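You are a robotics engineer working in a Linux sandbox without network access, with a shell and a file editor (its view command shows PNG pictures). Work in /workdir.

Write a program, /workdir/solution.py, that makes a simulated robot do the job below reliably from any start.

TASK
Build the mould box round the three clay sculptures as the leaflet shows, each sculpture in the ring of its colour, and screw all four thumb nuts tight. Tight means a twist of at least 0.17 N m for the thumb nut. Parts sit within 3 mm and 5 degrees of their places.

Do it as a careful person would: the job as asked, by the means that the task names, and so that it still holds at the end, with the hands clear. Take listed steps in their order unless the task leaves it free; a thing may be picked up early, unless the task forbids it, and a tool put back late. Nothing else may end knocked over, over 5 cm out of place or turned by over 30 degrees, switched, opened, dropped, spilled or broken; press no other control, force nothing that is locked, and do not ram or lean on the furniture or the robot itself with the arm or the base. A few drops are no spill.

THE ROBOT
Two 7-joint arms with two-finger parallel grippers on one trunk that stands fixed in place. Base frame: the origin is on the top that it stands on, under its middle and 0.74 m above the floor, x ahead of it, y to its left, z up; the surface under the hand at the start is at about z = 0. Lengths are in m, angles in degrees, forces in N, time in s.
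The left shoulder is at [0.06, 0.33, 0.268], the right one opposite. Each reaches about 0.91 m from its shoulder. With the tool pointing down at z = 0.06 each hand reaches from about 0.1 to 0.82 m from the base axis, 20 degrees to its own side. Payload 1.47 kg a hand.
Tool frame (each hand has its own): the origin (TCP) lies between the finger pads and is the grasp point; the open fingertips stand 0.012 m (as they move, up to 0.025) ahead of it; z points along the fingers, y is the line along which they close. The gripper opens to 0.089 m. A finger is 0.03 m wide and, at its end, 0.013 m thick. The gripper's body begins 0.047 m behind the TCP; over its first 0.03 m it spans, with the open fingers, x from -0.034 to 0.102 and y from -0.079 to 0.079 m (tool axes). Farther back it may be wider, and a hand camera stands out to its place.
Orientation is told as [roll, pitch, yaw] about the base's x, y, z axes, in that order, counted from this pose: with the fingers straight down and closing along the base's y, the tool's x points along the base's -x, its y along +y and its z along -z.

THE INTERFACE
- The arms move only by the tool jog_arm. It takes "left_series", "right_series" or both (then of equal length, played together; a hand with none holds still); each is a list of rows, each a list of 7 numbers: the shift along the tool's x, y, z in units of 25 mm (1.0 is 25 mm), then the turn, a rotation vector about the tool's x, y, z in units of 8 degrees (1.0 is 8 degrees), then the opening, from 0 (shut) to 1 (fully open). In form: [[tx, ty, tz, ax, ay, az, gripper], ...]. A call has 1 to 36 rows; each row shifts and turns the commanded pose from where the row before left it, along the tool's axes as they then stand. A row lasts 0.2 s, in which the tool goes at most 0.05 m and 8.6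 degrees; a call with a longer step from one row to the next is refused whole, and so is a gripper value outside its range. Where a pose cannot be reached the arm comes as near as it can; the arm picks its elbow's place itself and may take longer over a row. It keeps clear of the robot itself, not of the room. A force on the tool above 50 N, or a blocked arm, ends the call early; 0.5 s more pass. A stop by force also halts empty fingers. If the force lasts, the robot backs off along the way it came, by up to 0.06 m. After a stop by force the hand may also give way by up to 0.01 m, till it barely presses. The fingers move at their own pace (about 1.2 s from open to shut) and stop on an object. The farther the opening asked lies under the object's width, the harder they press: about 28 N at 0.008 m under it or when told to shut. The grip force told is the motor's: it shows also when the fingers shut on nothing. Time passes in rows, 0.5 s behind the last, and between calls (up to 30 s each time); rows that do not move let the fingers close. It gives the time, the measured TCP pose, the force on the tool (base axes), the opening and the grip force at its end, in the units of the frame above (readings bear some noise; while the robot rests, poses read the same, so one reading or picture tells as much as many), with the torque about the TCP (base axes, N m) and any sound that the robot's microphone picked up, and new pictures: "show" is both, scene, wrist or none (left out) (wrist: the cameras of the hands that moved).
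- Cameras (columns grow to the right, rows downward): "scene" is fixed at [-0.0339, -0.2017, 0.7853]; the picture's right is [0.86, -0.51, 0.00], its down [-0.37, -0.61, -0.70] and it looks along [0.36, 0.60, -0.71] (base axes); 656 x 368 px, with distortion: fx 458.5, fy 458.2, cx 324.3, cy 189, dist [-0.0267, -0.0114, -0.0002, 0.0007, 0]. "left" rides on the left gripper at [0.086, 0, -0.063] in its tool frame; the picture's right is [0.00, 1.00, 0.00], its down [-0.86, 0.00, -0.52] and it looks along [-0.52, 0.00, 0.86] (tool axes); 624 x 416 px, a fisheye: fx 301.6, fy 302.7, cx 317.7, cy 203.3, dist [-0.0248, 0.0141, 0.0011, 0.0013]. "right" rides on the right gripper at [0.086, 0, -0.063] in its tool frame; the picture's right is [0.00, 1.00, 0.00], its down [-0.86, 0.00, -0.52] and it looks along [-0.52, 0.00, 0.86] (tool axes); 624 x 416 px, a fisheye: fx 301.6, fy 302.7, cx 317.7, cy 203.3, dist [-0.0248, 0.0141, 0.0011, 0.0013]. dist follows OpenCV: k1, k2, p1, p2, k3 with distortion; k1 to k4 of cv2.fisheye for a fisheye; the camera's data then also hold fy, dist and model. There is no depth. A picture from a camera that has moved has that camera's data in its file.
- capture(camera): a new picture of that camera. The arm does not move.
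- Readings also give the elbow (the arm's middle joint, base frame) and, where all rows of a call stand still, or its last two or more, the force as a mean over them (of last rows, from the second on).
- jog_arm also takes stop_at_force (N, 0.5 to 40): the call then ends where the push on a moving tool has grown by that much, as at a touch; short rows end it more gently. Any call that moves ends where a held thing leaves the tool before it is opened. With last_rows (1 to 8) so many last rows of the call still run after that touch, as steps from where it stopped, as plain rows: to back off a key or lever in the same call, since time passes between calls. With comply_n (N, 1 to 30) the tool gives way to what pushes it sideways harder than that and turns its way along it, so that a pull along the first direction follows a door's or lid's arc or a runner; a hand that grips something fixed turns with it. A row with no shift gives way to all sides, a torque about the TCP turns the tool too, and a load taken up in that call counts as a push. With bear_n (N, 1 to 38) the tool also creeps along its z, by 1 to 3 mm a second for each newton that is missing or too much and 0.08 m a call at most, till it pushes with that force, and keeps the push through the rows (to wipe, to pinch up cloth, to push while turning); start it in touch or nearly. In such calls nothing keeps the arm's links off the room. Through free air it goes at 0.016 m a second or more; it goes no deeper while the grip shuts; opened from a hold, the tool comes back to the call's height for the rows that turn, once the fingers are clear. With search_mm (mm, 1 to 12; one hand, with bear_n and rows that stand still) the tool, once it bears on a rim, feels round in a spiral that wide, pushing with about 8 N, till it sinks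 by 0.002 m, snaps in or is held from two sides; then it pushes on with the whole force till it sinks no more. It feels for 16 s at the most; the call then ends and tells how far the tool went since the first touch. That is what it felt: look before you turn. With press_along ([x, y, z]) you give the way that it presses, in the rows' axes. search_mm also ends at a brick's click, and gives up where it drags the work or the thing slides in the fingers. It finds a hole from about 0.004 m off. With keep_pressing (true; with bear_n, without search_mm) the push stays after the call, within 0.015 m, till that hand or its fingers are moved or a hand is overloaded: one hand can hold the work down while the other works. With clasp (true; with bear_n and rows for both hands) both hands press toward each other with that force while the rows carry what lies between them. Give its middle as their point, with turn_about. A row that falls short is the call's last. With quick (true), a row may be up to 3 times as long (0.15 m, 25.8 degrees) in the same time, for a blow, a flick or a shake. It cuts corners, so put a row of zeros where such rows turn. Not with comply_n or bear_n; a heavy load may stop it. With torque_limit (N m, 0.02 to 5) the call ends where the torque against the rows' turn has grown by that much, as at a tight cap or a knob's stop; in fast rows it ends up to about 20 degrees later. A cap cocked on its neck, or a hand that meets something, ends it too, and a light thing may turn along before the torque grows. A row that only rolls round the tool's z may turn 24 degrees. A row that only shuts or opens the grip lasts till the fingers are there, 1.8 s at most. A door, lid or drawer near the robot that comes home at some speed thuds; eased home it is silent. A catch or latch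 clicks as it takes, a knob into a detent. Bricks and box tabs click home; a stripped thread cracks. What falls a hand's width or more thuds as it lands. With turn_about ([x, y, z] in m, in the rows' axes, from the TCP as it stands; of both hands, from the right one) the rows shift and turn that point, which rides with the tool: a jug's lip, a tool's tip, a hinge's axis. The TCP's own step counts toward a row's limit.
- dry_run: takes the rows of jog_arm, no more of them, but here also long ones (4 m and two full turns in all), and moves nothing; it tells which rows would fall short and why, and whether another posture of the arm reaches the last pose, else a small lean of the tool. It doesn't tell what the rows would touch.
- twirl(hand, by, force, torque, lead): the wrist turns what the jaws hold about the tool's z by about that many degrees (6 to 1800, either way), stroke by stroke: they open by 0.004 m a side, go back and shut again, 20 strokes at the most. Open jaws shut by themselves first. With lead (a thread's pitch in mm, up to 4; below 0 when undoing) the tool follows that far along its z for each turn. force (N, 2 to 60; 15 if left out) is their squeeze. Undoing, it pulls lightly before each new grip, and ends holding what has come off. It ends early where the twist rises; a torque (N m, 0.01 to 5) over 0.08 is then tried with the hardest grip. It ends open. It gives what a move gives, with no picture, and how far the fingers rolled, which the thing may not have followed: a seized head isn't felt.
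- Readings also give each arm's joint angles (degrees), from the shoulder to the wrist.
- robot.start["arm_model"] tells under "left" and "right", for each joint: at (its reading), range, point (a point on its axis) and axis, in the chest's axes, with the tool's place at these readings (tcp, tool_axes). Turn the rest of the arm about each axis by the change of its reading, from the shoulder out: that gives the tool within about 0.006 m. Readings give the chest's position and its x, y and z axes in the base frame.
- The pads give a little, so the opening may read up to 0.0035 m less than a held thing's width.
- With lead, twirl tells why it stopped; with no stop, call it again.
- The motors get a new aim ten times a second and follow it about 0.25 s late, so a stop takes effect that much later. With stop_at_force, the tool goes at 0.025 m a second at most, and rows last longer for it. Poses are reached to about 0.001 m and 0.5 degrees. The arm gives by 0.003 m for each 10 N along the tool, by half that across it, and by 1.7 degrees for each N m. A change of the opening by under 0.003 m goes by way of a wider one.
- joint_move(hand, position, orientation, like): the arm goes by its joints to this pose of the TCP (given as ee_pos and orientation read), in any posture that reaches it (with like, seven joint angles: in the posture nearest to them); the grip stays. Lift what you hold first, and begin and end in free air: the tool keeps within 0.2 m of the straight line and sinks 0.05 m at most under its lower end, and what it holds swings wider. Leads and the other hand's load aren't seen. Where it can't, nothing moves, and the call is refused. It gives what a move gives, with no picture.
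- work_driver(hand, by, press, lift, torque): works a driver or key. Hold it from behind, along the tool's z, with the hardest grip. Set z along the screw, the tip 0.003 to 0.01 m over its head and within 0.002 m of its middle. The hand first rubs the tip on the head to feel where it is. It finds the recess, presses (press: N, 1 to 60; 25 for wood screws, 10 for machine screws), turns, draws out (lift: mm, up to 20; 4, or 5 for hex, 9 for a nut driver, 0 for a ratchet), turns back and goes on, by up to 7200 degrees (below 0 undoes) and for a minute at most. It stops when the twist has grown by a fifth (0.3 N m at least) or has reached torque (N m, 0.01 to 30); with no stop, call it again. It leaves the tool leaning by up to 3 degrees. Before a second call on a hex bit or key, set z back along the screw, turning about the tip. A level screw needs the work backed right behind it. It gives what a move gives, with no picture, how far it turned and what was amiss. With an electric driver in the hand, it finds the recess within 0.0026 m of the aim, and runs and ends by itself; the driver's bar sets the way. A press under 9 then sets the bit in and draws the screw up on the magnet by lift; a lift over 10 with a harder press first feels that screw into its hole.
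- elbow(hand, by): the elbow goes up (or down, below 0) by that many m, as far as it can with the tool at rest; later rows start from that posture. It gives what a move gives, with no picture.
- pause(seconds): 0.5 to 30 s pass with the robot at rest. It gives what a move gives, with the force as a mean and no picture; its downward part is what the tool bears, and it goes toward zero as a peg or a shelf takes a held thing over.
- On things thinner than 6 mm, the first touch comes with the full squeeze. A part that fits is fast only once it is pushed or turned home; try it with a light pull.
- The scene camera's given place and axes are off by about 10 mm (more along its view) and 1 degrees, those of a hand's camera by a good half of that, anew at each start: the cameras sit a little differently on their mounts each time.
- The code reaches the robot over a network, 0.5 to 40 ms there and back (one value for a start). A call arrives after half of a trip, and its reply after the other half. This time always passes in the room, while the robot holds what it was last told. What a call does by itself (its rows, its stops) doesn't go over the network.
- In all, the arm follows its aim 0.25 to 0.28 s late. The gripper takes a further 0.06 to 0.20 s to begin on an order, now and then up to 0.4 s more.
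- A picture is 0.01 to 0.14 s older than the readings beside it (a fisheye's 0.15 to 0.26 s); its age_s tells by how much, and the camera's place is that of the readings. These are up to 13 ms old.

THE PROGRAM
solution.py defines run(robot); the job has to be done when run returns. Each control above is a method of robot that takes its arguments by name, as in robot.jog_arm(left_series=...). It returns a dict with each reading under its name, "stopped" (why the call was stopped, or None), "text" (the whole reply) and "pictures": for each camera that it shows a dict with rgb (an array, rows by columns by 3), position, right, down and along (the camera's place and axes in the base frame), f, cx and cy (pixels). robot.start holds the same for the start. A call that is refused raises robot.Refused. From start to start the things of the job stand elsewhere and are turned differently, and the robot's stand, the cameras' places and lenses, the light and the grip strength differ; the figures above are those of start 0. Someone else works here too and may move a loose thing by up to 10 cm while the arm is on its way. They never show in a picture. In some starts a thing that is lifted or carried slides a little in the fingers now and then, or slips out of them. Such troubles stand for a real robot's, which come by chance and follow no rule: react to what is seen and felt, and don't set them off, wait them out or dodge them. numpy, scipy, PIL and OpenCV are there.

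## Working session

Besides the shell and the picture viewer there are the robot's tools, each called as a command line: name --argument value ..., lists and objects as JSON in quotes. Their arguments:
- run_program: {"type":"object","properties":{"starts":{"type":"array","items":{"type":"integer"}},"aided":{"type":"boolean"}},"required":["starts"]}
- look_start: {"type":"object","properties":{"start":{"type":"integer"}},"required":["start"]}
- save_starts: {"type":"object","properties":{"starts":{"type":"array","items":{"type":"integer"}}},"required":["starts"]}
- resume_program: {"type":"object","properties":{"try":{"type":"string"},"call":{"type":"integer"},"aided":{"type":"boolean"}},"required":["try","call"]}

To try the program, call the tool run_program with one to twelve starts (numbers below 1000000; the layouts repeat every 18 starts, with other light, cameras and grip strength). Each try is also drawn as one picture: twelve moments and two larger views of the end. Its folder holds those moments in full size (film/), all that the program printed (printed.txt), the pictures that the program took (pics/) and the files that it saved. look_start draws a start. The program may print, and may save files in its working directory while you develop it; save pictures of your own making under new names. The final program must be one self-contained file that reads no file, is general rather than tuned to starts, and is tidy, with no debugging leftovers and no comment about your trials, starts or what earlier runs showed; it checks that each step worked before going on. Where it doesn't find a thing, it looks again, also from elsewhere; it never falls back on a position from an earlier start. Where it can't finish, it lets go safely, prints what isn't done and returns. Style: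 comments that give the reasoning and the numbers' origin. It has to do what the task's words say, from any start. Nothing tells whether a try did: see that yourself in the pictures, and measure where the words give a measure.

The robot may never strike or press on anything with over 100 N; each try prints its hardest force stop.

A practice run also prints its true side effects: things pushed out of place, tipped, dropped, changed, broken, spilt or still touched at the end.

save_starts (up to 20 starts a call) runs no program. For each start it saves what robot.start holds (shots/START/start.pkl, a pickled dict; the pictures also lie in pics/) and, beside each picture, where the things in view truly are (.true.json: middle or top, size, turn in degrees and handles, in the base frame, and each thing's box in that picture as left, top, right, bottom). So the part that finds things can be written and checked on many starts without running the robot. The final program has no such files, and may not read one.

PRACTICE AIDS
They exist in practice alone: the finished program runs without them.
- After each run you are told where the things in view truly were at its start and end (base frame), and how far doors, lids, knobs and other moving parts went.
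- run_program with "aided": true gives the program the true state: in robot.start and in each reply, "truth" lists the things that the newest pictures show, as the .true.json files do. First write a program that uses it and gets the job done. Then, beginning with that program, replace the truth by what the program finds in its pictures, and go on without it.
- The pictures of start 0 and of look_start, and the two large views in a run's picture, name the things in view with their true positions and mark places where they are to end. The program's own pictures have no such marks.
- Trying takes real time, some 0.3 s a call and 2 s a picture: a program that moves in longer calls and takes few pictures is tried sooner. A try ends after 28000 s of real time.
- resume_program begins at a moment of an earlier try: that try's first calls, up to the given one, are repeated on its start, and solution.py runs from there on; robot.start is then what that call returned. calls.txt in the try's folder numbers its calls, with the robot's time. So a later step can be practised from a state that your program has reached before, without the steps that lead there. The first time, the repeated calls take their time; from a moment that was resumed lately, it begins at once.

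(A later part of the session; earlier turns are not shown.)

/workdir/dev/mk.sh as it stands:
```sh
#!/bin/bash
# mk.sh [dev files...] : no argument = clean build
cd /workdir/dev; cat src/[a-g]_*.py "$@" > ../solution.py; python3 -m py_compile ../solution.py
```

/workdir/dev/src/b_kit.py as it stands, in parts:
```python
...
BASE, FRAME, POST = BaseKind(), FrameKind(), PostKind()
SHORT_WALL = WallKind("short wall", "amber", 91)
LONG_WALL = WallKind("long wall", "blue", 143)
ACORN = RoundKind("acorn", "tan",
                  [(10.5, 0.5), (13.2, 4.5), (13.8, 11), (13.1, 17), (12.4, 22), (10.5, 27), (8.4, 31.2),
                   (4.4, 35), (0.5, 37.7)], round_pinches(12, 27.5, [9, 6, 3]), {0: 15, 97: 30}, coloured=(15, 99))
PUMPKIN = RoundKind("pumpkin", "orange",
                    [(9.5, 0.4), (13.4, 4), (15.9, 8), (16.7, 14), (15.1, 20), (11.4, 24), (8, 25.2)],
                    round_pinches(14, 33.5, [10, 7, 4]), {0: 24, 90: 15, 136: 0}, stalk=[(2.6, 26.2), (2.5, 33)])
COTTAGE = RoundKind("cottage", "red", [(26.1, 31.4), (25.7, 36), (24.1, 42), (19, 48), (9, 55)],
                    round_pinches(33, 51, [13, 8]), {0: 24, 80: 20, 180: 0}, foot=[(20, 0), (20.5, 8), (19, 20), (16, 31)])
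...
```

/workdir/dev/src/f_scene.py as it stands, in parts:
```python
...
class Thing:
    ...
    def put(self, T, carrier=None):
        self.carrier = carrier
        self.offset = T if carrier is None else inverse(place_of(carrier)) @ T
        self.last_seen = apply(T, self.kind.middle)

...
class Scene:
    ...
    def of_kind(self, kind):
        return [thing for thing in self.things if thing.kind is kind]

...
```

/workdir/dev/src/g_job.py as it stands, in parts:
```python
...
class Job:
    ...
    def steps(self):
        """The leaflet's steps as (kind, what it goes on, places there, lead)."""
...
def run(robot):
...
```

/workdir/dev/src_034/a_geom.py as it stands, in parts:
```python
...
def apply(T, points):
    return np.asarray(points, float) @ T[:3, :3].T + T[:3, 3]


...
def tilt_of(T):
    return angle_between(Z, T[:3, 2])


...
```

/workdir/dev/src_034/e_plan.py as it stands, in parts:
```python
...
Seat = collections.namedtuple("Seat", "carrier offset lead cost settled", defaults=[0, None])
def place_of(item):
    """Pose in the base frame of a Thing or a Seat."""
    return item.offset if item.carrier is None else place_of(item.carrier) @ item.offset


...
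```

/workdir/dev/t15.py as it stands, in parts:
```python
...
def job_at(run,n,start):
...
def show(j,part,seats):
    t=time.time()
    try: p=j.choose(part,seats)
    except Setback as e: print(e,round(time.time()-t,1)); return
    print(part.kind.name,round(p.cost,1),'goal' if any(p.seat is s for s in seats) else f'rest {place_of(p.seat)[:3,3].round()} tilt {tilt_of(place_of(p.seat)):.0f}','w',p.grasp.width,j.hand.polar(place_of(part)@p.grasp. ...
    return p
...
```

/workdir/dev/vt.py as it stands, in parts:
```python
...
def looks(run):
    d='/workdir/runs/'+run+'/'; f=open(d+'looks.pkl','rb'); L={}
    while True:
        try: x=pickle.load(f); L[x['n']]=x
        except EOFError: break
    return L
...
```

```bash
cd /workdir/dev; sed -n 331,640p src/g*
```

```text
        def easiest(seats):
            places = [place_of(seat) @ inverse(held) for seat in seats]
            efforts = [hand.strain(place) + room.tightness(place, grasp) for place in places]
            return [seats[i] for i in np.argsort(efforts)[:1] if np.isfinite(efforts[i])]

        aside = table_seats(part.kind, hand_pose((0, 0, 0), 0) @ held, scene.free_spots(part, room))
        for seat in easiest([origin] + scene.holders(part)) + easiest(aside) + [None]:
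            part.last_seen = apply(hand.pose @ held, part.kind.middle)
            if not hand.holds(grasp):
                return
            if seat is None:
                hand.follow(straight(hand.aim, shifted(hand.aim, -hand.aim[2, 3] * Z), 10), stop_at_force=3)
                return
            with contextlib.suppress(Setback):
                return self.deliver(part, held, seat, grasp._replace(tool=inverse(held)))

    def pass_over(self, part, held, air, grasp):
        """Has the right hand take the part in mid-air and roll it upright."""
        hand, idle, kind = self.hand, self.idle, part.kind
        held = self.carry(part, held, air)
        hand.go(straight(hand.aim, place_of(air) @ inverse(held)))
        idle.asked = kind.side_grip.opening
        idle.go(idle.way(idle.aim, offered(back=100), 180) + straight(offered(back=100), offered(back=45)))
        if idle.feel(offered(), force=4, still=2) or idle.set_grip(0) or not idle.holds(kind.side_grip):
            raise Setback(f"the right hand did not get hold of the {kind.name}")
        held = squared(inverse(idle.pose) @ hand.pose @ held, inverse(offered()) @ place_of(air))
        self.passing = True
        hand.set_grip(grasp.opening)
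        hand.go(straight(hand.aim, shifted(hand.aim, 30 * Z), 10) + straight(
            shifted(hand.aim, 30 * Z), shifted(hand.aim, (kind.size / 2 + 30) * Z)))
        idle.go([offered(roll) for roll in range(6, kind.flop + 1, 6)], still=3)
        part.put(min((idle.pose @ held @ A for A in kind.same), key=tilt_of))

    def take_back(self, part, seats):
        """Grips the part in the right hand from above. Returns the plan for it
        and the part's pose in the tool frame."""
        for _ in range(3):
            if not self.idle.holds(part.kind.side_grip):
                break
            plan = self.choose(part, seats)
            try:
                self.hover(part, plan.grasp)
                held = self.pick(part, plan.grasp)
                self.passing = False
                return plan, held
            except Setback:
                self.blocked.append(place_of(part) @ plan.grasp.entry)
                self.withdraw(plan.grasp.opening)
        raise Setback(f"the {part.kind.name} could not be taken back from the right hand")

    def dismiss(self, part):
        """Opens the right hand and stows it; a part that it alone holds is set down first."""
        idle, level = self.idle, self.idle.aim
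        if self.passing and idle.holds(part.kind.side_grip):
            idle.feel(shifted(level, -level[2, 3] * Z), force=3)
        self.passing = False
        idle.set_grip(part.kind.side_grip.opening)
        if angle_between(level[:3, 2], Y) < 10:
            back = level @ pose(-100 * Z)
            idle.go(straight(idle.aim, level, 15) + straight(level, back, 15) + straight(back, offered(90, 100)))
        self.stow()

    def transfer(self, part, seats):
        """Takes the part to a seat or, failing that, to a rest. Returns which."""
        hand, held = self.hand, None
        hand.unwind()
        _, grasp, seat = self.choose(part, seats)
        tried = place_of(part) @ grasp.entry
        try:
            if not self.hover(part, grasp):
                raise Setback(f"the {part.kind.name} is not where it was")
            origin = Seat(part.carrier, part.offset, STEM if part.carrier else 0)
            held = self.pick(part, grasp)
            tried = place_of(seat) @ grasp.tool
            part.lose()
            if seat.lead is None:
                try:
                    self.pass_over(part, held, seat, grasp)
                    (_, grasp, seat), held = self.take_back(part, seats)
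                    tried = place_of(seat) @ grasp.tool
                finally:
                    part.lose()
                    self.dismiss(part)
            self.deliver(part, held, seat, grasp)
        except Setback:
            # A slip says nothing against the pose; anything else does.
            if held is None or hand.opening > 2:
                self.blocked.append(tried)
            if held is not None:
                self.put_back(part, held, origin, grasp)
            raise
        finally:
            self.withdraw(grasp.opening)
        done = any(seat is goal for goal in seats)
        if done or part.kind.period:
            self.inspect(part, seat, 2.5 if done else 4)
        else:
            # At a rest a round part may have rolled, sunk or righted itself.
            part.lose()
        return seat

    def prop_up(self, part):
        """A wall that has toppled against another in the rack leaves no room for a finger
        between them. Pinching the two together stands it up on the rack's top, from where it
        sticks out above the other. Returns whether that was done."""
        hand, scene, plan = self.hand, self.scene, None
        for other in scene.racked(part):
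            points = apply(inverse(place_of(other)) @ place_of(part), part.kind.surface)
            height = min(points[:, 2].max(), 80) - 15
            crest = points[points[:, 2] > height]
            if np.abs(crest[:, 1]).min() < 8 and np.abs(crest[:, 1]).max() < 25:
                middle = np.clip(crest[:, 0].mean(), -35, 35), 5 * np.sign(points[:, 1].mean()), height
                plan = self.plan(other, pinches([middle], [Y, -Y], 20, [0], 10),
                                 [Seat(None, place_of(other), 0)], scene.room(other, part))
                break
        if not plan:
            return False
        try:
            self.hover(other, plan.grasp)
            tool = place_of(other) @ plan.grasp.tool
            # It only swings in while its foot is lifted; two short lifts keep the other wall in its slot.
            for _ in range(2):
                if not hand.line_up(tool, within=0.9):
                    break
                hand.set_grip(0)
                hand.follow(straight(hand.aim, shifted(hand.aim, (SLOT - 3) * Z), 3), still=3)
                hand.feel(tool, force=2.5, step=1.5)
                hand.set_grip(plan.grasp.opening)
        finally:
            self.withdraw(plan.grasp.opening)
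        return True

    def shove(self, part):
        """Moves a part that cannot be gripped toward the open, in a way not tried before."""
        hand, floor = self.hand, self.scene.floor()
        for tool, shift, on_top in shoves(hand, self.scene.room(part), part.kind, place_of(part)):
            if any(top == on_top and angle_between(shift, other) < 20 and norm(tool[:3, 3] - at) < 30
                   for at, other, top in self.shoved):
                continue
            way = hand.way(hand.aim, raised(tool, OVER_LOOSE), floor)
            if hand.can_follow(way + [tool] + straight(tool, shifted(tool, shift))):
                break
        else:
            self.shoved.clear()
            return
        self.shoved.append((tool[:3, 3], shift, on_top))
        hand.set_grip(0)
        hand.go(way)
        try:
            touched = not hand.line_up(tool, within=0.9) or hand.settle(shifted(tool, -15 * on_top * Z), 2)
            if touched and on_top:
                hand.follow(straight(hand.aim, shifted(hand.aim, shift), norm(shift) / 30),
                            bear_n=2.5, stop_at_force=2 * TOUCH)
            elif not touched:
                # No part takes over 1 N to slide, but a wooden stand might go at 3 N.
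                hand.feel(shifted(hand.aim, shift), force=2.2, step=5)
        finally:
            self.withdraw(0)

    def park(self):
        """Leaves the hand open, high above the work."""
        hand = self.hand
        hand.follow(straight(hand.aim, raised(hand.aim, self.scene.floor() + 70)))

    # ------------------------------------------------------------ screwing

    def stroke_ends(self):
        """The twists between which the upright hand can roll where it is."""
        hand = self.hand
        return [next((twist for twist in np.linspace(most, hand.twist, 11)
                      if hand.can_follow(hand.rolling(twist, 20))), hand.twist) for most in (-30, -330)]

    def run_down(self):
        """Turns the nut between the fingers clockwise, in long strokes, till it bears."""
        hand, turned = self.hand, 0
        first, last = self.stroke_ends()
        needed = 360 * THREAD / PITCH
        while first - last > 45 and turned < needed + 900:
            if hand.twist - last < 45:
                hand.set_grip(NUT_OPENING)
                hand.go(hand.rolling(first, 23.9))
            hand.set_grip(0)
            if abs(hand.opening - NUT_WIDTH) > 3.5:
                raise Setback("the thumb nut is not between the fingers")
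            # A light push starts the thread. Fast strokes stop late, so the last turn is slower.
            options = {"bear_n": 3} if turned < 200 else {}
            turned += hand.twist - last
            if hand.follow(hand.rolling(last, 23.9 if turned < needed - 360 else 10), torque_limit=0.12, **options):
                return

    def tighten(self, nut, seat):
        hand = self.hand
        # The fingers keep their height, and still cover the nut when it is down.
        grip = place_of(seat)[:3, 3] + fingertip(NUT_WIDTH) * Z
        twist = next((t for t in (-180, -150, -210, -120, -240, -90, -270) if hand.can_follow(
            hand.way(hand.aim, hand.upright(grip, t), self.scene.floor(), coarse=4))), None)
        if twist is None:
            raise Setback("the thumb nut is out of reach of the upright hand")
        grip, hand.asked = hand.upright(grip, twist), NUT_OPENING + 4
        try:
            hand.go(hand.way(hand.aim, shifted(grip, 20 * Z), self.scene.floor()))
            if not hand.line_up(grip) or hand.feel(grip):
                raise Setback("the fingers touched something above the thumb nut")
            self.run_down()
            for _ in range(4):
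                reply = hand.note(self.robot.twirl(hand=hand.side, by=1080, force=20, torque=TIGHT, lead=PITCH))
                hand.aim, stopped = hand.pose, reply["stopped"] or ""
                if stopped:
                    break
        finally:
            self.withdraw(NUT_OPENING + 4)
        if "twist" not in stopped and "too hard" not in stopped:
            raise Setback(f"the thumb nut did not get tight ({stopped})")
        self.inspect(nut, seat._replace(offset=shifted(seat.offset, -THREAD * Z)), 2)

    # ------------------------------------------------------------ the leaflet's steps

    def fit_part(self, part, seats, may_wait):
        """Gets the part into one of the seats, whatever happens on the way, and
        returns that seat. Returns None if it is hemmed in and may wait."""
        unsure, hemmed_in, propped, self.blocked, self.shoved = False, False, 0, [], []
        for attempt in range(MOST_GOES):
            try:
                if hemmed_in:
                    hemmed_in = False
                    propped = propped + 1 if propped < 2 and self.prop_up(part) else 0
                    if not propped:
                        self.shove(part)
                seat = self.look_again(part, seats, attempt) if unsure or not part.known else None
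                if not part.known:
                    raise Lost(f"the {part.kind.name} was not found")
                if not any(seat is goal for goal in seats):
                    seat, unsure = self.transfer(part, seats), False
                if any(seat is goal for goal in seats):
                    if part.kind is NUT:
                        self.tighten(part, seat)
                    return seat
            except Setback as setback:
                print(f"{part.kind.name}: {setback}")
                unsure, hemmed_in = True, isinstance(setback, HemmedIn)
                if hemmed_in and may_wait:
                    return None
        raise Lost(f"the {part.kind.name} could not be fitted")

    def fill(self, kind, carrier, places, lead):
        """Puts a part of this kind in each of the places, the easiest first. One
        that is hemmed in waits till the others are out of its way."""
        waiting, put_off = self.scene.of_kind(kind), []
        seats = [Seat(carrier, T @ A, lead) for T in places for A in kind.same]

        def rank(part):
            return part in put_off, part.known and self.effort(kind, place_of(part), seats, self.scene.room(part))

        while waiting:
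            part = min(waiting, key=rank)
            seat = self.fit_part(part, seats, len(waiting) > 1 and part not in put_off)
            if seat is None:
                put_off.append(part)
                continue
            waiting.remove(part)
            taken = apply(seat.offset, kind.middle)
            seats = [other for other in seats if norm(apply(other.offset, kind.middle) - taken) > 10]

    def steps(self):
        """The leaflet's steps as (kind, what it goes on, places there, lead)."""
        base, frame = self.scene.base, self.scene.of_kind(FRAME)[0]
        sculptures = ((ACORN, "brown"), (PUMPKIN, "orange"), (COTTAGE, "red"))
        return [*((kind, base, [pose((*RINGS[ring][0], PLATE_TOP))], PEG_HEIGHT) for kind, ring in sculptures),
                (POST, base, [pose((*rod, PLATE_TOP), yaw) for rod, yaw in RODS.items()], ROD_TOP - PLATE_TOP),
                (SHORT_WALL, base, [pose((x, 0, PLATE_TOP), 90) for x in (-78, 78)], POST_TOP - PLATE_TOP),
                (LONG_WALL, base, [pose((0, y, PLATE_TOP)) for y in (-52, 52)], POST_TOP - PLATE_TOP),
                (FRAME, base, [pose((0, 0, POST_TOP))], ROD_TOP - POST_TOP),
                (NUT, base, [pose((*rod, FRAME_TOP + THREAD)) for rod in RODS], ROD_TOP - FRAME_TOP - THREAD),
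                (FUNNEL, frame, [pose((*FUNNEL_HOLE, 8 - STEM))], STEM),
                (PIN, frame, [pose((*PIN_HOLE, 8 - STEM))], STEM)]


def run(robot):
    job = Job(robot)
    steps = job.steps()
    try:
        job.prepare()
        while steps:
            job.fill(*steps[0])
            del steps[0]
        print("The mould box is built.")
    except (Lost, Setback, robot.Refused) as trouble:
        print(f"Stopped, as {trouble}. Not done: {', '.join(step[0].name for step in steps)}.")
    job.park()
```

```bash
cd /workdir/dev; cat t20.py; cat t15.py; cat slips.py; cat spy.py; cat ev3.sh; cat cfg.sh; cat drops.py; ls ../runs | tail -30
```

```text
from t15 import *
run,n,kind=sys.argv[1],int(sys.argv[2]),globals()[sys.argv[3]]
j=job_at(run,n,int(run.split('start')[1])); part=j.scene.of_kind(kind)[int(sys.argv[4])]; T=place_of(part); print(apply(T,kind.middle),yaw_of(T),tilt_of(T))
show(j,part,seats_of(j,kind))
t=time.time(); r=shoves(j.hand,j.scene.room(part),kind,T); print(len(r),time.time()-t)
for tool,shift,top in r[:8]: print(tool[:3,3].round(),yaw_and_lean(tool)[0].round(),shift.round(),top)
vs=[LV(run,m) for m in sorted(looks(run)) if m<n][-4:]
for th in (j.scene.rack,j.scene.tray,j.scene.trestle,j.scene.base):
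    f=fit(vs,alone(th.kind),place_of(th),j.scene.others(th)+[(k,place_of(th)@o) for k,o in j.scene.group(th)[1:]],(3,3,0,0,0,1.5),(10,5,3,2)); print(th.kind.name,f.support,f.points,f.pose[:3,3]-place_of(th)[:3,3], j.scene.refit(vs,th))
from vt import *
import sys
# offline planning from a stored look: run n KIND
def job_at(run,n,start):
    rd=pickle.load(open(f'/workdir/shots/{start%18}/start.pkl','rb'))
    class R:
        start=rd
        def dry_run(s,**k): return {'text':'every row'}
    j=Job(R()); L=looks(run); x=L[n]; th=j.scene.things
    for t,(name,T,c) in zip(th,x['things']):
        if T is None: t.carrier=t.offset=None
        elif c is None: t.put(T)
    for t,(name,T,c) in zip(th,x['things']):
        if T is not None and c: t.put(T,[u for u in th if u.kind.name==c][0])
    ns=[m for m in sorted(L) if m<=n][-7:]; vs=[LV(run,m) for m in ns]; j.scene.bare=(Table(vs).layer("bare", 0) > 0.6).ravel()
    posts = apply(place_of(j.scene.tray), [offset[:3, 3] for kind, offset in TRAY.holds if kind is POST]); j.scene.leaflet=np.array([posts[:, 0].max() + 45, posts[:, 1].mean()])
    return j
def seats_of(j,kind):
    k,carrier,places,lead=[s for s in j.steps() if s[0] is kind][0]
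    return [Seat(carrier,T@A,lead) for T in places for A in kind.same]
def show(j,part,seats):
    t=time.time()
    try: p=j.choose(part,seats)
    except Setback as e: print(e,round(time.time()-t,1)); return
    print(part.kind.name,round(p.cost,1),'goal' if any(p.seat is s for s in seats) else f'rest {place_of(p.seat)[:3,3].round()} tilt {tilt_of(place_of(p.seat)):.0f}','w',p.grasp.width,j.hand.polar(place_of(part)@p.grasp.entry).round(),j.hand.polar(place_of(p.seat)@p.grasp.tool).round(),round(time.time()-t,1))
    return p
if __name__=='__main__':
    run,n,kind=sys.argv[1],int(sys.argv[2]),globals()[sys.argv[3]]
    j=job_at(run,n,int(run.split('start')[1])); part=j.scene.of_kind(kind)[int(sys.argv[4]) if sys.argv[4:] else 0]; seats=seats_of(j,kind)
    for i in range(4):
        p=show(j,part,seats)
        if not p or any(p.seat is s for s in seats): break
        part.put(place_of(p.seat),p.seat.carrier)


# practice harness: let a wall slide out during the lift, then have it returned to its slot
_rng = None; ARMED = False
def _arm(j, p, held, seat):
    global ARMED, WANT
    if WANT: ARMED, WANT = True, False
WANT = False
wrapm(Job, 'carry', None, _arm)
wrapm(Job, 'prop_up', lambda r, j, p: log('PLAN prop_up', r))
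_go = Hand.go
def _dropping(h, path, still=0):
    global ARMED
    if not ARMED: return _go(h, path, still)
    ARMED = False; up = _rng.uniform(10, 80); side = _rng.choice([-1, 1]) * _rng.uniform(2, 4)
    h.follow(straight(h.aim, shifted(h.aim, up * Z + side * h.aim[:3, 1]), 22))
    h.set_grip(h.opening + 4); h.follow(straight(h.aim, shifted(h.aim, 40 * Z), 22)); h.set_grip(0)
    raise Setback(f'DROP up {up:.0f} side {side:.1f}')
Hand.go = _dropping
def _run(robot):
    global WANT, _rng
    _rng = np.random.default_rng(int(abs(SPY.start['left_ee_pos'][0]) * 1e5) + SALT)
    job = Job(robot); job.prepare(); sc = job.scene
    walls = [t for t in sc.things if isinstance(t.kind, WallKind)]
    for i in ORDER:
        w = walls[i]; kind, T = RACK.holds[i]; WANT = True
        try: job.fit_part(w, [Seat(sc.rack, T @ A, SLOT) for A in kind.same], False)
        except Lost as e: print('LOST', e); log('DONE LOST', e); break
        print('ok', i, round(SPY.clock))
    job.park()


import pickle as _pk, time as _time, traceback as _tb
np.set_printoptions(suppress=True, precision=2, linewidth=220, legacy='1.25')
_log = open('log.txt', 'w'); _looks = open('looks.pkl', 'wb')
def log(*a): print(*a, file=_log, flush=True)
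NAMES={'mould box base':BASE,'clay cottage':COTTAGE,'clay pumpkin':PUMPKIN,'clay acorn':ACORN,'corner post':POST,'short wall':SHORT_WALL,'long wall':LONG_WALL,'clamp frame':FRAME,'pouring funnel':FUNNEL,'depth pin':PIN,'thumb nut':NUT}
class Spy:
    def __init__(s, robot): s.r = robot; s.start = robot.start; s.Refused = robot.Refused; s.n = 0; s.truth = None; s.clock = 0
    def __getattr__(s, name):
        f = getattr(s.r, name)
        def call(**k):
            r = f(**k); s.n += 1
            if name == 'capture': s.truth = r.get('truth'); s.pic = r['pictures'][k['camera']]; log(f'  #{s.n} capture')
            elif name == 'dry_run':
                if 'every row' not in r['text']: log(f'  #{s.n} dry', r['text'][:230].replace('\n', ' | '))
            else:
                side = k.get('hand') or ('right' if 'right_series' in k else 'left'); s.clock = r['clock']
                o = ' '.join((f'{a[0].upper()}{len(b)}' if a.endswith('series') else f'{a[:6]}={b}') for a, b in k.items() if a != 'press_along')
                g = lambda key: np.array(r[side + '_' + key])
                log(f'  #{s.n} {r["clock"]:.0f}s {name[:5]} {o} p{(g("ee_pos")*1000).round(1)} o{g("orientation")} F{np.array(r.get(side+"_mean force", g("ft_force"))).round(1)} T{g("wrist_torque")[2]} w{g("gripper_width")*1000:.1f}',
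                    ('STOP ' + r['stopped'].split('; the comm')[0].replace('the force on the tool changed by as much as was asked','force').replace('stopped in ','').replace('(left hand)','')) if r['stopped'] else '',
                    {a: b for a, b in r.items() if a not in ('stopped', 'text', 'clock', 'pictures', 'truth', 'chest position', 'chest axes', 'stops so far') and a.split('_', 1)[-1] not in ('ee_pos', 'orientation', 'ft_force', 'wrist_torque', 'gripper_width', 'gripper_force', 'joint angles', 'elbow', 'mean force') and 'joints allow' not in a and not a.startswith('stopped in')} or '')
            return r
        return call
SPY = None; JOB = None
def desc(kind, T):
    P = apply(T, kind.surface); mid = apply(T, (kind.surface.min(0) + kind.surface.max(0)) / 2)
    s = f'{kind.name} {mid.round(1)} yaw {yaw_of(T):.1f} tilt {tilt_of(T):.1f}'
    ts = [t for t in SPY.truth or [] if NAMES.get(t['name']) is kind]
    if ts:
        t = min(ts, key=lambda t: norm(np.array(t['centre']) * 1000 - mid)); e = mid - np.array(t['centre']) * 1000
        s += f' | err {e.round(1)} yaw {t["yaw"]} tilt {t["tilt"]}' if kind is not NUT or norm(e) < 20 else ''
    return s
def wrapm(cls, name, after=None, before=None):
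    f = getattr(cls, name)
    def g(self, *a, **k):
        if before: before(self, *a, **k)
        r = f(self, *a, **k)
        if after: after(r, self, *a, **k)
        return r
    setattr(cls, name, g)
_fit = fit; LAST = []
def fit(*a, **k):
    r = _fit(*a, **k); LAST.append(r); del LAST[:-40]; return r
def _looked(v, hand):
    v.n = SPY.n
    _pk.dump(dict(n=SPY.n, tool=v.tool, opening=v.opening, mount=hand.mount, truth=SPY.truth, things=[(t.kind.name, place_of(t) if t.known else None, t.carrier.kind.name if t.carrier else None) for t in JOB.scene.things]), _looks); _looks.flush()
wrapm(Hand, 'look', _looked)
sup = lambda f: f'{f.support:.2f}/{f.points}'
wrapm(Scene, 'refit', lambda r, s, views, t, *a, **k: log('refit', r, sup(LAST[-1]), desc(t.kind, LAST[-1].pose)))
wrapm(Scene, 'find', lambda r, s, views, t: log('find', r, [sup(f) for f in LAST[-4:]], desc(t.kind, place_of(t)) if r else t.kind.name))
wrapm(Scene, 'hunt', lambda r, s, views, t: log('HUNT', r, [sup(f) for f in LAST[-4:]], desc(t.kind, place_of(t)) if r else [(x['centre'], x['tilt']) for x in SPY.truth or [] if NAMES.get(x['name']) is t.kind]))
wrapm(Job, 'confirm', lambda r, j, views, p, seat, *a, **k: log('confirm', r, sup(LAST[-1]), 'off', (apply(LAST[-1].pose, p.kind.middle) - apply(place_of(seat), p.kind.middle)).round(1), desc(p.kind, place_of(seat))))
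def _held(r, j, p, held, seat, *a):
    d = r @ inverse(held); log('held', [sup(f) for f in LAST[-33:-32] + LAST[-4:]], 'moved', (r[:3, 3] - held[:3, 3]).round(1), turn_vector(d[:3, :3]).round(1), desc(p.kind, j.hand.pose @ r))
wrapm(Job, 'carry', _held)
wrapm(Job, 'choose', lambda r, j, p, seats: log(f'PLAN {p.kind.name} cost {r.cost:.1f}', 'goal' if any(r.seat is s for s in seats) else 'AIR' if r.seat.lead is None else f'REST tilt {tilt_of(place_of(r.seat)):.0f}', r.grasp.width, round(r.grasp.opening), j.hand.polar(place_of(p) @ r.grasp.entry).round(), j.hand.polar(place_of(r.seat) @ r.grasp.tool).round()))
wrapm(Job, 'insert', lambda r, j, p, held, seat, *a: log('INSERTED', p.kind.name, r, (apply(j.hand.pose @ held, p.kind.middle) - apply(place_of(seat), p.kind.middle)).round(1)))
wrapm(Job, 'prepare', lambda r, j: log('mount', j.hand.mount[:3, 3], turn_vector(j.hand.mount[:3, :3])))
wrapm(Hand, 'feel', lambda r, h, *a, **k: r or log('     miss', (h.pose[:3, 3] - a[-1][:3, 3]).round(1), turn_vector(h.pose[:3, :3] @ a[-1][:3, :3].T).round(1)))
wrapm(Job, 'stroke_ends', lambda r, j: log('stroke ends', r))
wrapm(Job, 'fit_part', lambda r, j, p, seats, *a: log(f'DONE {r is not None} {p.kind.name} {SPY.clock:.0f}s cpu {_time.process_time():.0f}'))
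_shoves = shoves
def shoves(*a):
    t = _time.process_time(); r = _shoves(*a); log('PLAN shoves', len(r), sum(x[2] for x in r), r and (r[0][0][:3, 3].round(), r[0][1].round(), r[0][2]), round(_time.process_time() - t)); return r
wrapm(Setback, '__init__', lambda r, e, *a: log('SETBACK', *a))
wrapm(Job, '__init__', lambda r, j, robot: globals().update(JOB=j))
_run = run
def run(robot):
    global SPY
    SPY = Spy(robot)
    try: _run(SPY)
    except StopIteration: print('test over')
    except Exception: log(_tb.format_exc()); print(_tb.format_exc()[-400:])
#!/bin/bash
# tersest: drops, plans, setbacks and the last hunt before each
grep -nE "^(SETBACK|DONE|HUNT|PLAN|INSERTED .* False)|capture" /workdir/runs/$1/log.txt | awk -F: -v a=${2:-23} -v b=${3:-99999} '$1>=a && $1<=b' | awk '/capture/{match($0,/#[0-9]+/); c=substr($0,RSTART,RLENGTH); next} /HUNT/{h=$0 " " c; next} {if(h)print h; h=""; print}' | sed -E "s/(HUNT \w+) \[[^]]*\]/\1/; s/ +/ /g; s/\[ /[/g; s/([0-9])\.([] ,])/\1\2/g; s/; the commanded.*//; s/stopped in //; s/\(left hand\)//; s/ cpu.*//; s/SETBACK/!!/; s/ yaw ([-0-9]+)\.[0-9] tilt/ y\1 t/; s/\| err \[[^]]*\] yaw [-0-9.]+ tilt/|/; s/array//g; s/no way was found to grip the.*/no way/; s/(short|long) wall/\1/; s/([0-9])\.[0-9]/\1/g; s/[(),]//g" | cut -c1-${W:-130}
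#!/bin/bash
# cfg.sh "TODO" "SKIP" LAST SALT [extra]
cd /workdir/dev; echo "TODO={$1}; SKIP=[$2]; LASTKIND=$3; SALT=${4:-0}; MOST_GOES=7; $5" > /tmp/cfg.py; ./mk.sh spy.py drops.py /tmp/cfg.py


# practice harness: let go of chosen parts on the way, to exercise the recovery
KMIN = 0; _rng = None; ARMED = False; DROPPED = set()
def _arm(j, p, held, seat):
    global ARMED, _rng
    _rng = _rng or np.random.default_rng(int(abs(SPY.start['left_ee_pos'][0]) * 1e5) + SALT)
    if id(p) not in DROPPED and TODO.get(p.kind, 0) > 0: DROPPED.add(id(p)); TODO[p.kind] -= 1; ARMED = True
wrapm(Job, 'carry', None, _arm)
_go = Hand.go
def _dropping(h, path, still=0):
    global ARMED
    if not ARMED: return _go(h, path, still)
    ARMED = False; k = min(int(_rng.integers(KMIN, 14)), len(path) - 1); part = path[:min(k + 4, 36)]; rows = h.rows(part, h.aim)
    for r in rows[k:]: r[6] = min(1, (h.opening + 16) / 89)
    h.note(h.robot.jog_arm(left_series=rows)); h.aim = h.pose; h.set_grip(0)
    raise Setback(f'DROP at row {k}/{len(path)} {path[k][:3, 3].round()}')
Hand.go = _dropping
_fill = Job.fill
def _filling(j, kind, *a):
    if kind in SKIP: return
    if FRAME in SKIP: Job.tighten = lambda *a: None
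    try: _fill(j, kind, *a)
    except Lost as e: print('LOST', e); log('DONE LOST', e)
    if kind is LASTKIND: raise StopIteration
Job.fill = _filling
020_start0
021_start0
021_start5
022_start5
023_start0
024_start0
025_start0
026_start2
027_start8
028_start25
028_start27
028_start35
030_start25
030_start26
031_start61
031_start64
031_start67
032_start61
033_start65
033_start69
033_start70
034_start72
034_start75
035_start70
035_start75
036_start70
036_start75
037_start70
037_start72
037_start75
```

```bash
cd /workdir/dev; ./mk.sh; for s in 72 75; do echo == $s; ./ev3.sh 037_start$s 1; done
```

```text
== 72
24:PLAN short cost 0 goal 5 21 [382 82 88 -200 0 0 0] [382 82 88 -200 0 0 0]
45:!! DROP up 48 side 2
82:HUNT True short [80 727 14] y-118 t 70 | 109 #60
83:!! no way
84:PLAN prop_up False
85:PLAN shoves 51 30 [130 777 46] [-53 -53 0] False 5
135:HUNT True short [46 707 2] y57 t 90 | 90 #91
136:!! no way
137:PLAN prop_up False
138:PLAN shoves 52 36 [36 634 26] [0 50 0] False 3
189:HUNT True short [46 715 2] y-121 t 90 | 90 #123
190:!! no way
191:PLAN prop_up False
192:PLAN shoves 52 36 [37 643 26] [0 50 0] False 4
241:HUNT True short [31 700 2] y55 t 89 | 90 #154
242:!! no way
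243:PLAN prop_up False
244:PLAN shoves 52 31 [31 620 26] [0 30 0] False 4
292:HUNT True short [23 683 2] y58 t 89 | 90 #184
293:!! no way
294:PLAN prop_up False
295:PLAN shoves 52 29 [45 605 26] [-8 29 0] False 4
343:HUNT True short [19 723 2] y65 t 90 | 90 #214
344:PLAN short cost 15 AIR 80 89 [369 98 18 -213 -0 0 0] [278 -30 326 -240 0 0 0]
379:PLAN short cost 1 goal 5 21 [297 -36 352 -235 -0 -0 0] [383 82 88 -201 0 0 0]
430:DONE True short 501s
431:PLAN long cost 0 goal 5 21 [358 63 88 -181 0 0 0] [358 63 88 -181 0 0 0]
448:!! DROP up 41 side -3
485:HUNT True long [260 629 14] y61 t 72 | 108 #322
486:!! no way
487:PLAN prop_up False
488:PLAN shoves 30 16 [240 638 55] [26 -14 -0] True 2
536:HUNT True long [270 624 12] y-118 t 74 | 105 #353
537:!! no way
538:PLAN prop_up False
539:PLAN shoves 19 12 [214 588 52] [26 15 0] True 2
589:HUNT True long [274 625 2] y61 t 89 | 90 #385
590:!! no way
591:PLAN prop_up False
592:PLAN shoves 9 9 [305 666 32] [21 21 0] True 1
638:HUNT True long [291 643 2] y-118 t 90 | 90 #415
639:!! no way
640:PLAN prop_up False
641:PLAN shoves 8 5 [316 735 26] [-8 -29 0] False 1
690:HUNT True long [289 635 2] y62 t 90 | 90 #446
691:!! no way
692:PLAN prop_up False
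693:PLAN shoves 3 3 [281 599 32] [8 29 0] True 0
739:HUNT True long [296 659 2] y-117 t 90 | 90 #476
740:!! no way
741:PLAN prop_up False
742:PLAN shoves 14 7 [339 740 26] [-14 -27 0] False 1
787:HUNT True long [303 670 2] y60 t 89 | 90 #505
788:!! no way
789:DONE LOST the long could not be fitted
== 75
24:PLAN short cost 0 goal 5 21 [334 70 88 -139 0 0 0] [334 70 88 -139 0 0 0]
39:!! DROP up 56 side 2
76:HUNT True short [144 631 16] y-68 t 68 | 111 #57
77:!! no way
78:PLAN prop_up False
79:PLAN shoves 51 35 [165 708 50] [-19 -72 0] False 4
125:HUNT True short [132 612 12] y111 t 73 | 105 #86
126:!! no way
127:PLAN prop_up False
128:PLAN shoves 51 30 [202 572 46] [-43 25 0] False 5
210:HUNT True short [128 612 2] y111 t 90 | 90 #143
211:!! no way
212:PLAN prop_up False
213:PLAN shoves 52 39 [100 570 32] [-55 -95 0] True 4
260:HUNT True short [128 589 2] y107 t 90 | 90 #175
261:!! no way
262:PLAN prop_up False
263:PLAN shoves 52 39 [128 659 26] [-0 -75 0] False 4
305:HUNT True short [103 585 2] y107 t 89 | 90 #204
306:PLAN short cost 17 AIR 80 89 [288 83 18 -155 -1 0 0] [278 -30 326 -60 0 -0 0]
341:PLAN short cost 1 goal 5 21 [297 -36 348 -234 0 -0 0] [334 70 88 -138 0 0 0]
389:DONE True short 516s
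390:PLAN long cost 1 goal 5 21 [428 57 88 -126 0 0 0] [428 57 88 -126 0 0 0]
407:!! DROP up 63 side 3
442:HUNT True long [272 682 51] y-68 t 34 | 34 #310
443:!! no way
465:PLAN prop_up True
499:HUNT True long [255 676 59] y-68 t 0 | 0 #348
500:PLAN long cost 8 goal 5 21 [414 63 114 -132 0 0 0] [441 60 100 -128 0 0 0]
538:DONE True long 662s
539:PLAN short cost 0 goal 5 21 [332 70 88 -139 0 0 0] [332 70 88 -139 0 0 0]
554:!! DROP up 22 side -3
585:PLAN short cost 0 goal 5 21 [333 70 88 -138 0 0 0] [333 70 88 -138 0 0 0]
623:DONE True short 736s
624:PLAN long cost 1 goal 5 21 [428 57 88 -125 0 0 0] [428 57 88 -125 0 0 0]
639:!! DROP up 41 side -2
674:HUNT True long [323 700 15] y-68 t 69 | 110 #473
675:!! no way
676:PLAN prop_up False
677:PLAN shoves 26 13 [348 611 46] [-8 29 0] False 2
725:HUNT True long [324 721 13] y-70 t 73 | 107 #504
726:!! no way
727:PLAN prop_up False
728:PLAN shoves 24 12 [324 623 46] [0 30 0] False 2
772:HUNT True long [336 702 13 ] y111 t 72 | 106 #533
773:!! no way
774:PLAN prop_up False
775:PLAN shoves 18 9 [369 618 32] [-11 28 -0] False 1
819:HUNT True long [328 722 13] y-68 t 72 | 106 #562
820:!! no way
821:PLAN prop_up False
822:PLAN shoves 16 8 [362 637 32] [-11 28 -0] False 1
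866:HUNT True long [332 735 2] y-68 t 89 | 90 #592
867:!! no way
868:PLAN prop_up False
869:PLAN shoves 23 15 [324 746 32] [25 43 0] True 2
915:HUNT True long [346 770 2] y103 t 89 | 90 #623
916:PLAN long cost 38 REST tilt 90 80 89 [566 61 18 -317 -0 -0 0] [467 -80 19 -266 0 -0 0]
952:PLAN long cost 15 AIR 80 89 [467 -80 19 -266 0 -0 0] [256 -20 326 -250 0 -0 0]
986:PLAN long cost 2 goal 5 21 [282 -31 351 -239 0 -0 0] [431 57 88 -125 0 0 0]
1036:DONE True long 1218s
1037:PLAN short cost 0 goal 5 21 [332 70 88 -139 0 0 0] [331 70 88 -139 0 0 0]
1056:!! DROP up 61 side 3
1091:HUNT True short [144 628 15 ] y111 t 70 | 110 #759
1092:!! no way
1093:PLAN prop_up False
1094:PLAN shoves 51 35 [197 576 46] [-53 53 0] False 4
1137:HUNT True short [141 629 14] y111 t 70 | 109 #788
1138:!! no way
1139:PLAN prop_up False
1140:PLAN shoves 51 35 [193 578 46] [-53 53 0] False 4
1189:HUNT True short [130 612 2] y-68 t 89 | 90 #820
1190:!! no way
1191:PLAN prop_up False
1192:PLAN shoves 52 38 [96 671 26] [37 -65 0] False 4
1237:HUNT True short [134 600 2] y111 t 89 | 90 #850
1238:!! no way
1239:PLAN prop_up False
1240:PLAN shoves 51 39 [103 603 32] [-50 0 0] True 3
1283:HUNT True short [88 602 2] y-68 t 90 | 90 #880
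1288:PLAN short cost 40 REST tilt 90 80 89 [246 81 18 -149 -0 -0 0] [484 -80 19 -258 -0 0 0]
1323:PLAN short cost 16 AIR 80 89 [485 -81 19 -258 -0 0 0] [278 -30 326 -240 0 -0 0]
1361:PLAN short cost 2 goal 5 21 [296 -35 356 -235 1 0 0] [331 70 88 -139 0 0 0]
1412:DONE True short 1680s
1413:PLAN long cost 1 goal 5 21 [422 57 88 -125 0 0 0] [422 57 88 -125 0 0 0]
1428:!! DROP up 75 side -3
1463:HUNT True long [333 703 13] y111 t 73 | 74 #1025
1464:!! no way
1465:PLAN prop_up False
1466:PLAN shoves 34 17 [367 618 32] [-11 28 -0] False 3
1514:HUNT True long [331 724 12] y111 t 74 | 75 #1056
1515:!! no way
1516:PLAN prop_up False
1517:PLAN shoves 44 23 [364 639 31] [-11 28 -0] False 4
1565:HUNT True long [332 726 2] y112 t 90 | 90 #1087
1566:!! no way
1567:PLAN prop_up False
1568:PLAN shoves 33 22 [366 740 31] [28 11 0] True 3
1612:HUNT True long [353 738 2] y110 t 90 | 90 #1117
1613:PLAN long cost 16 AIR 80 89 [537 59 18 -309 -0 0 0] [256 -20 326 -250 -0 0 0]
1628:!! row 14 : the held thing left the tool
1683:HUNT True long [358 748 2] y105 t 90 | 90 #1165
1687:PLAN long cost 40 REST tilt 91 80 89 [552 59 18 -314 0 0 0] [465 -81 19 -264 -0 0 0]
1723:PLAN long cost 16 AIR 80 89 [466 -81 19 -264 -0 0 0] [256 -20 326 -250 0 -0 0]
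1737:!! row 15 : the held thing left the tool
1756:HUNT True long [117 -143 2] y19 t 90 | 90 #1222
1758:!! out of reach
1759:DONE LOST the long could not be fitted
```

```bash
cd /workdir/dev; cat t10.py; python3 t10.py 037_start72 505:303,670,2,220 476:296,659,2,220 322:260,629,14,220 91:46,707,2,220; python3 t20.py 037_start72 505 LONG_WALL 1
```

```text
from vt import *
import sys
# raw crops: run n:x,y,z,half ...
run=sys.argv[1]; ims=[]
for a in sys.argv[2:]:
    n,p=a.split(':'); v=LV(run,int(n)); *m,r=map(float,p.split(',')); m=np.array(m); h=max(int(r/v.pixel_size(m)),8)
    ims.append(cv2.resize(draw(v,[],max(2,160//h),(m,h)),(300,300),interpolation=cv2.INTER_AREA))
mont(ims,5,'../v/a.png')
[304.21 670.76   2.37] -118.99739942932554 87.9573671942312
no way was found to grip the long wall 0.1
12 0.819103479385376
[329. 764.  26.] -105.0 [ -8. -29.   0.] False
[349. 751.  26.] -119.0 [-15. -26.  -0.] False
[350. 750.  26.] -120.0 [-15. -26.   0.] False
[349. 751.  26.] -119.0 [-24. -44.  -0.] False
[350. 750.  26.] -120.0 [-25. -43.   0.] False
[329. 764.  26.] 165.0 [-13. -48.   0.] False
[314. 681.  33.] 150.0 [-15. -26.   0.] True
[314. 681.  33.] 151.0 [-15. -26.  -0.] True
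rack 0.9615384615384616 234 [-1.29  0.16  0.  ] True
tray 0.5625 160 [ 0.48 -0.93  0.  ] True
trestle 0.8955223880597015 67 [1.21 1.15 0.  ] True
base 0.9262295081967213 740 [-0.14 -0.91  0.  ] True
```

View /workdir/v/a.png

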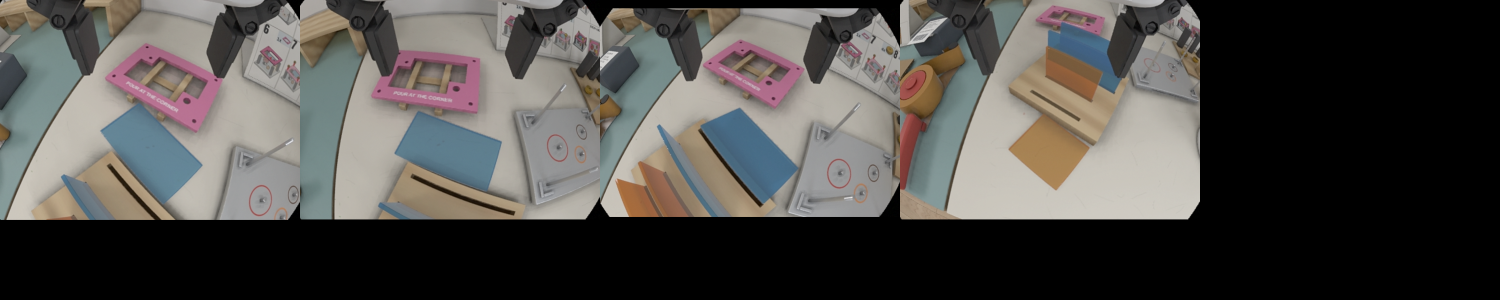

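```bash
cd /workdir/dev; cat > t27.py <<'E'
from t15 import *
cases=[('037_start72',60,SHORT_WALL,0),('037_start72',91,SHORT_WALL,0),('037_start72',322,LONG_WALL,1),('037_start72',385,LONG_WALL,1),('037_start72',505,LONG_WALL,1),
('037_start75',57,SHORT_WALL,0),('037_start75',143,SHORT_WALL,0),('037_start75',473,LONG_WALL,1),('037_start75',592,LONG_WALL,1),('037_start75',759,SHORT_WALL,0),('037_start75',1025,LONG_WALL,1)]
def setup(run,n,kind,i):
    L=looks(run); n=min(m for m in L if m>n)
    j=job_at(run,n,int(run.split('start')[1])); sc=j.scene; part=sc.of_kind(kind)[i]
    done=[ACORN,PUMPKIN,COTTAGE,POST]+([SHORT_WALL] if kind is LONG_WALL else [])
    for k,carrier,places,lead in j.steps():
        if k in done:
            for t,T in zip(sc.of_kind(k),places): t.put(place_of(carrier)@T,carrier)
        if k is kind: sc.of_kind(k)[1-i].put(place_of(carrier)@places[0],carrier); seats=[Seat(carrier,places[1]@A,lead) for A in k.same]
    return j,part,seats
if __name__=='__main__':
  for c in cases:
    j,part,seats=setup(*c); print(c[:2],apply(place_of(part),part.kind.middle).round(),round(tilt_of(place_of(part))),end=' ')
    show(j,part,seats)
E
python3 t27.py
```

```text
('037_start72', 60) [ 80. 728.  15.] 71 no way was found to grip the short wall 0.4
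('037_start72', 91) [ 46. 707.   2.] 91 no way was found to grip the short wall 0.1
('037_start72', 322) [260. 630.  14.] 72 no way was found to grip the long wall 0.3
('037_start72', 385) [274. 626.   3.] 90 no way was found to grip the long wall 0.1Traceback (most recent call last):
  File "/workdir/dev/t27.py", line 15, in <module>
    j,part,seats=setup(*c); print(c[:2],apply(place_of(part),part.kind.middle).round(),round(tilt_of(place_of(part))),end=' ')
                 ~~~~~^^^^
  File "/workdir/dev/t27.py", line 5, in setup
    L=looks(run); n=min(m for m in L if m>n)
                    ~~~^^^^^^^^^^^^^^^^^^^^^
ValueError: min() iterable argument is empty
```

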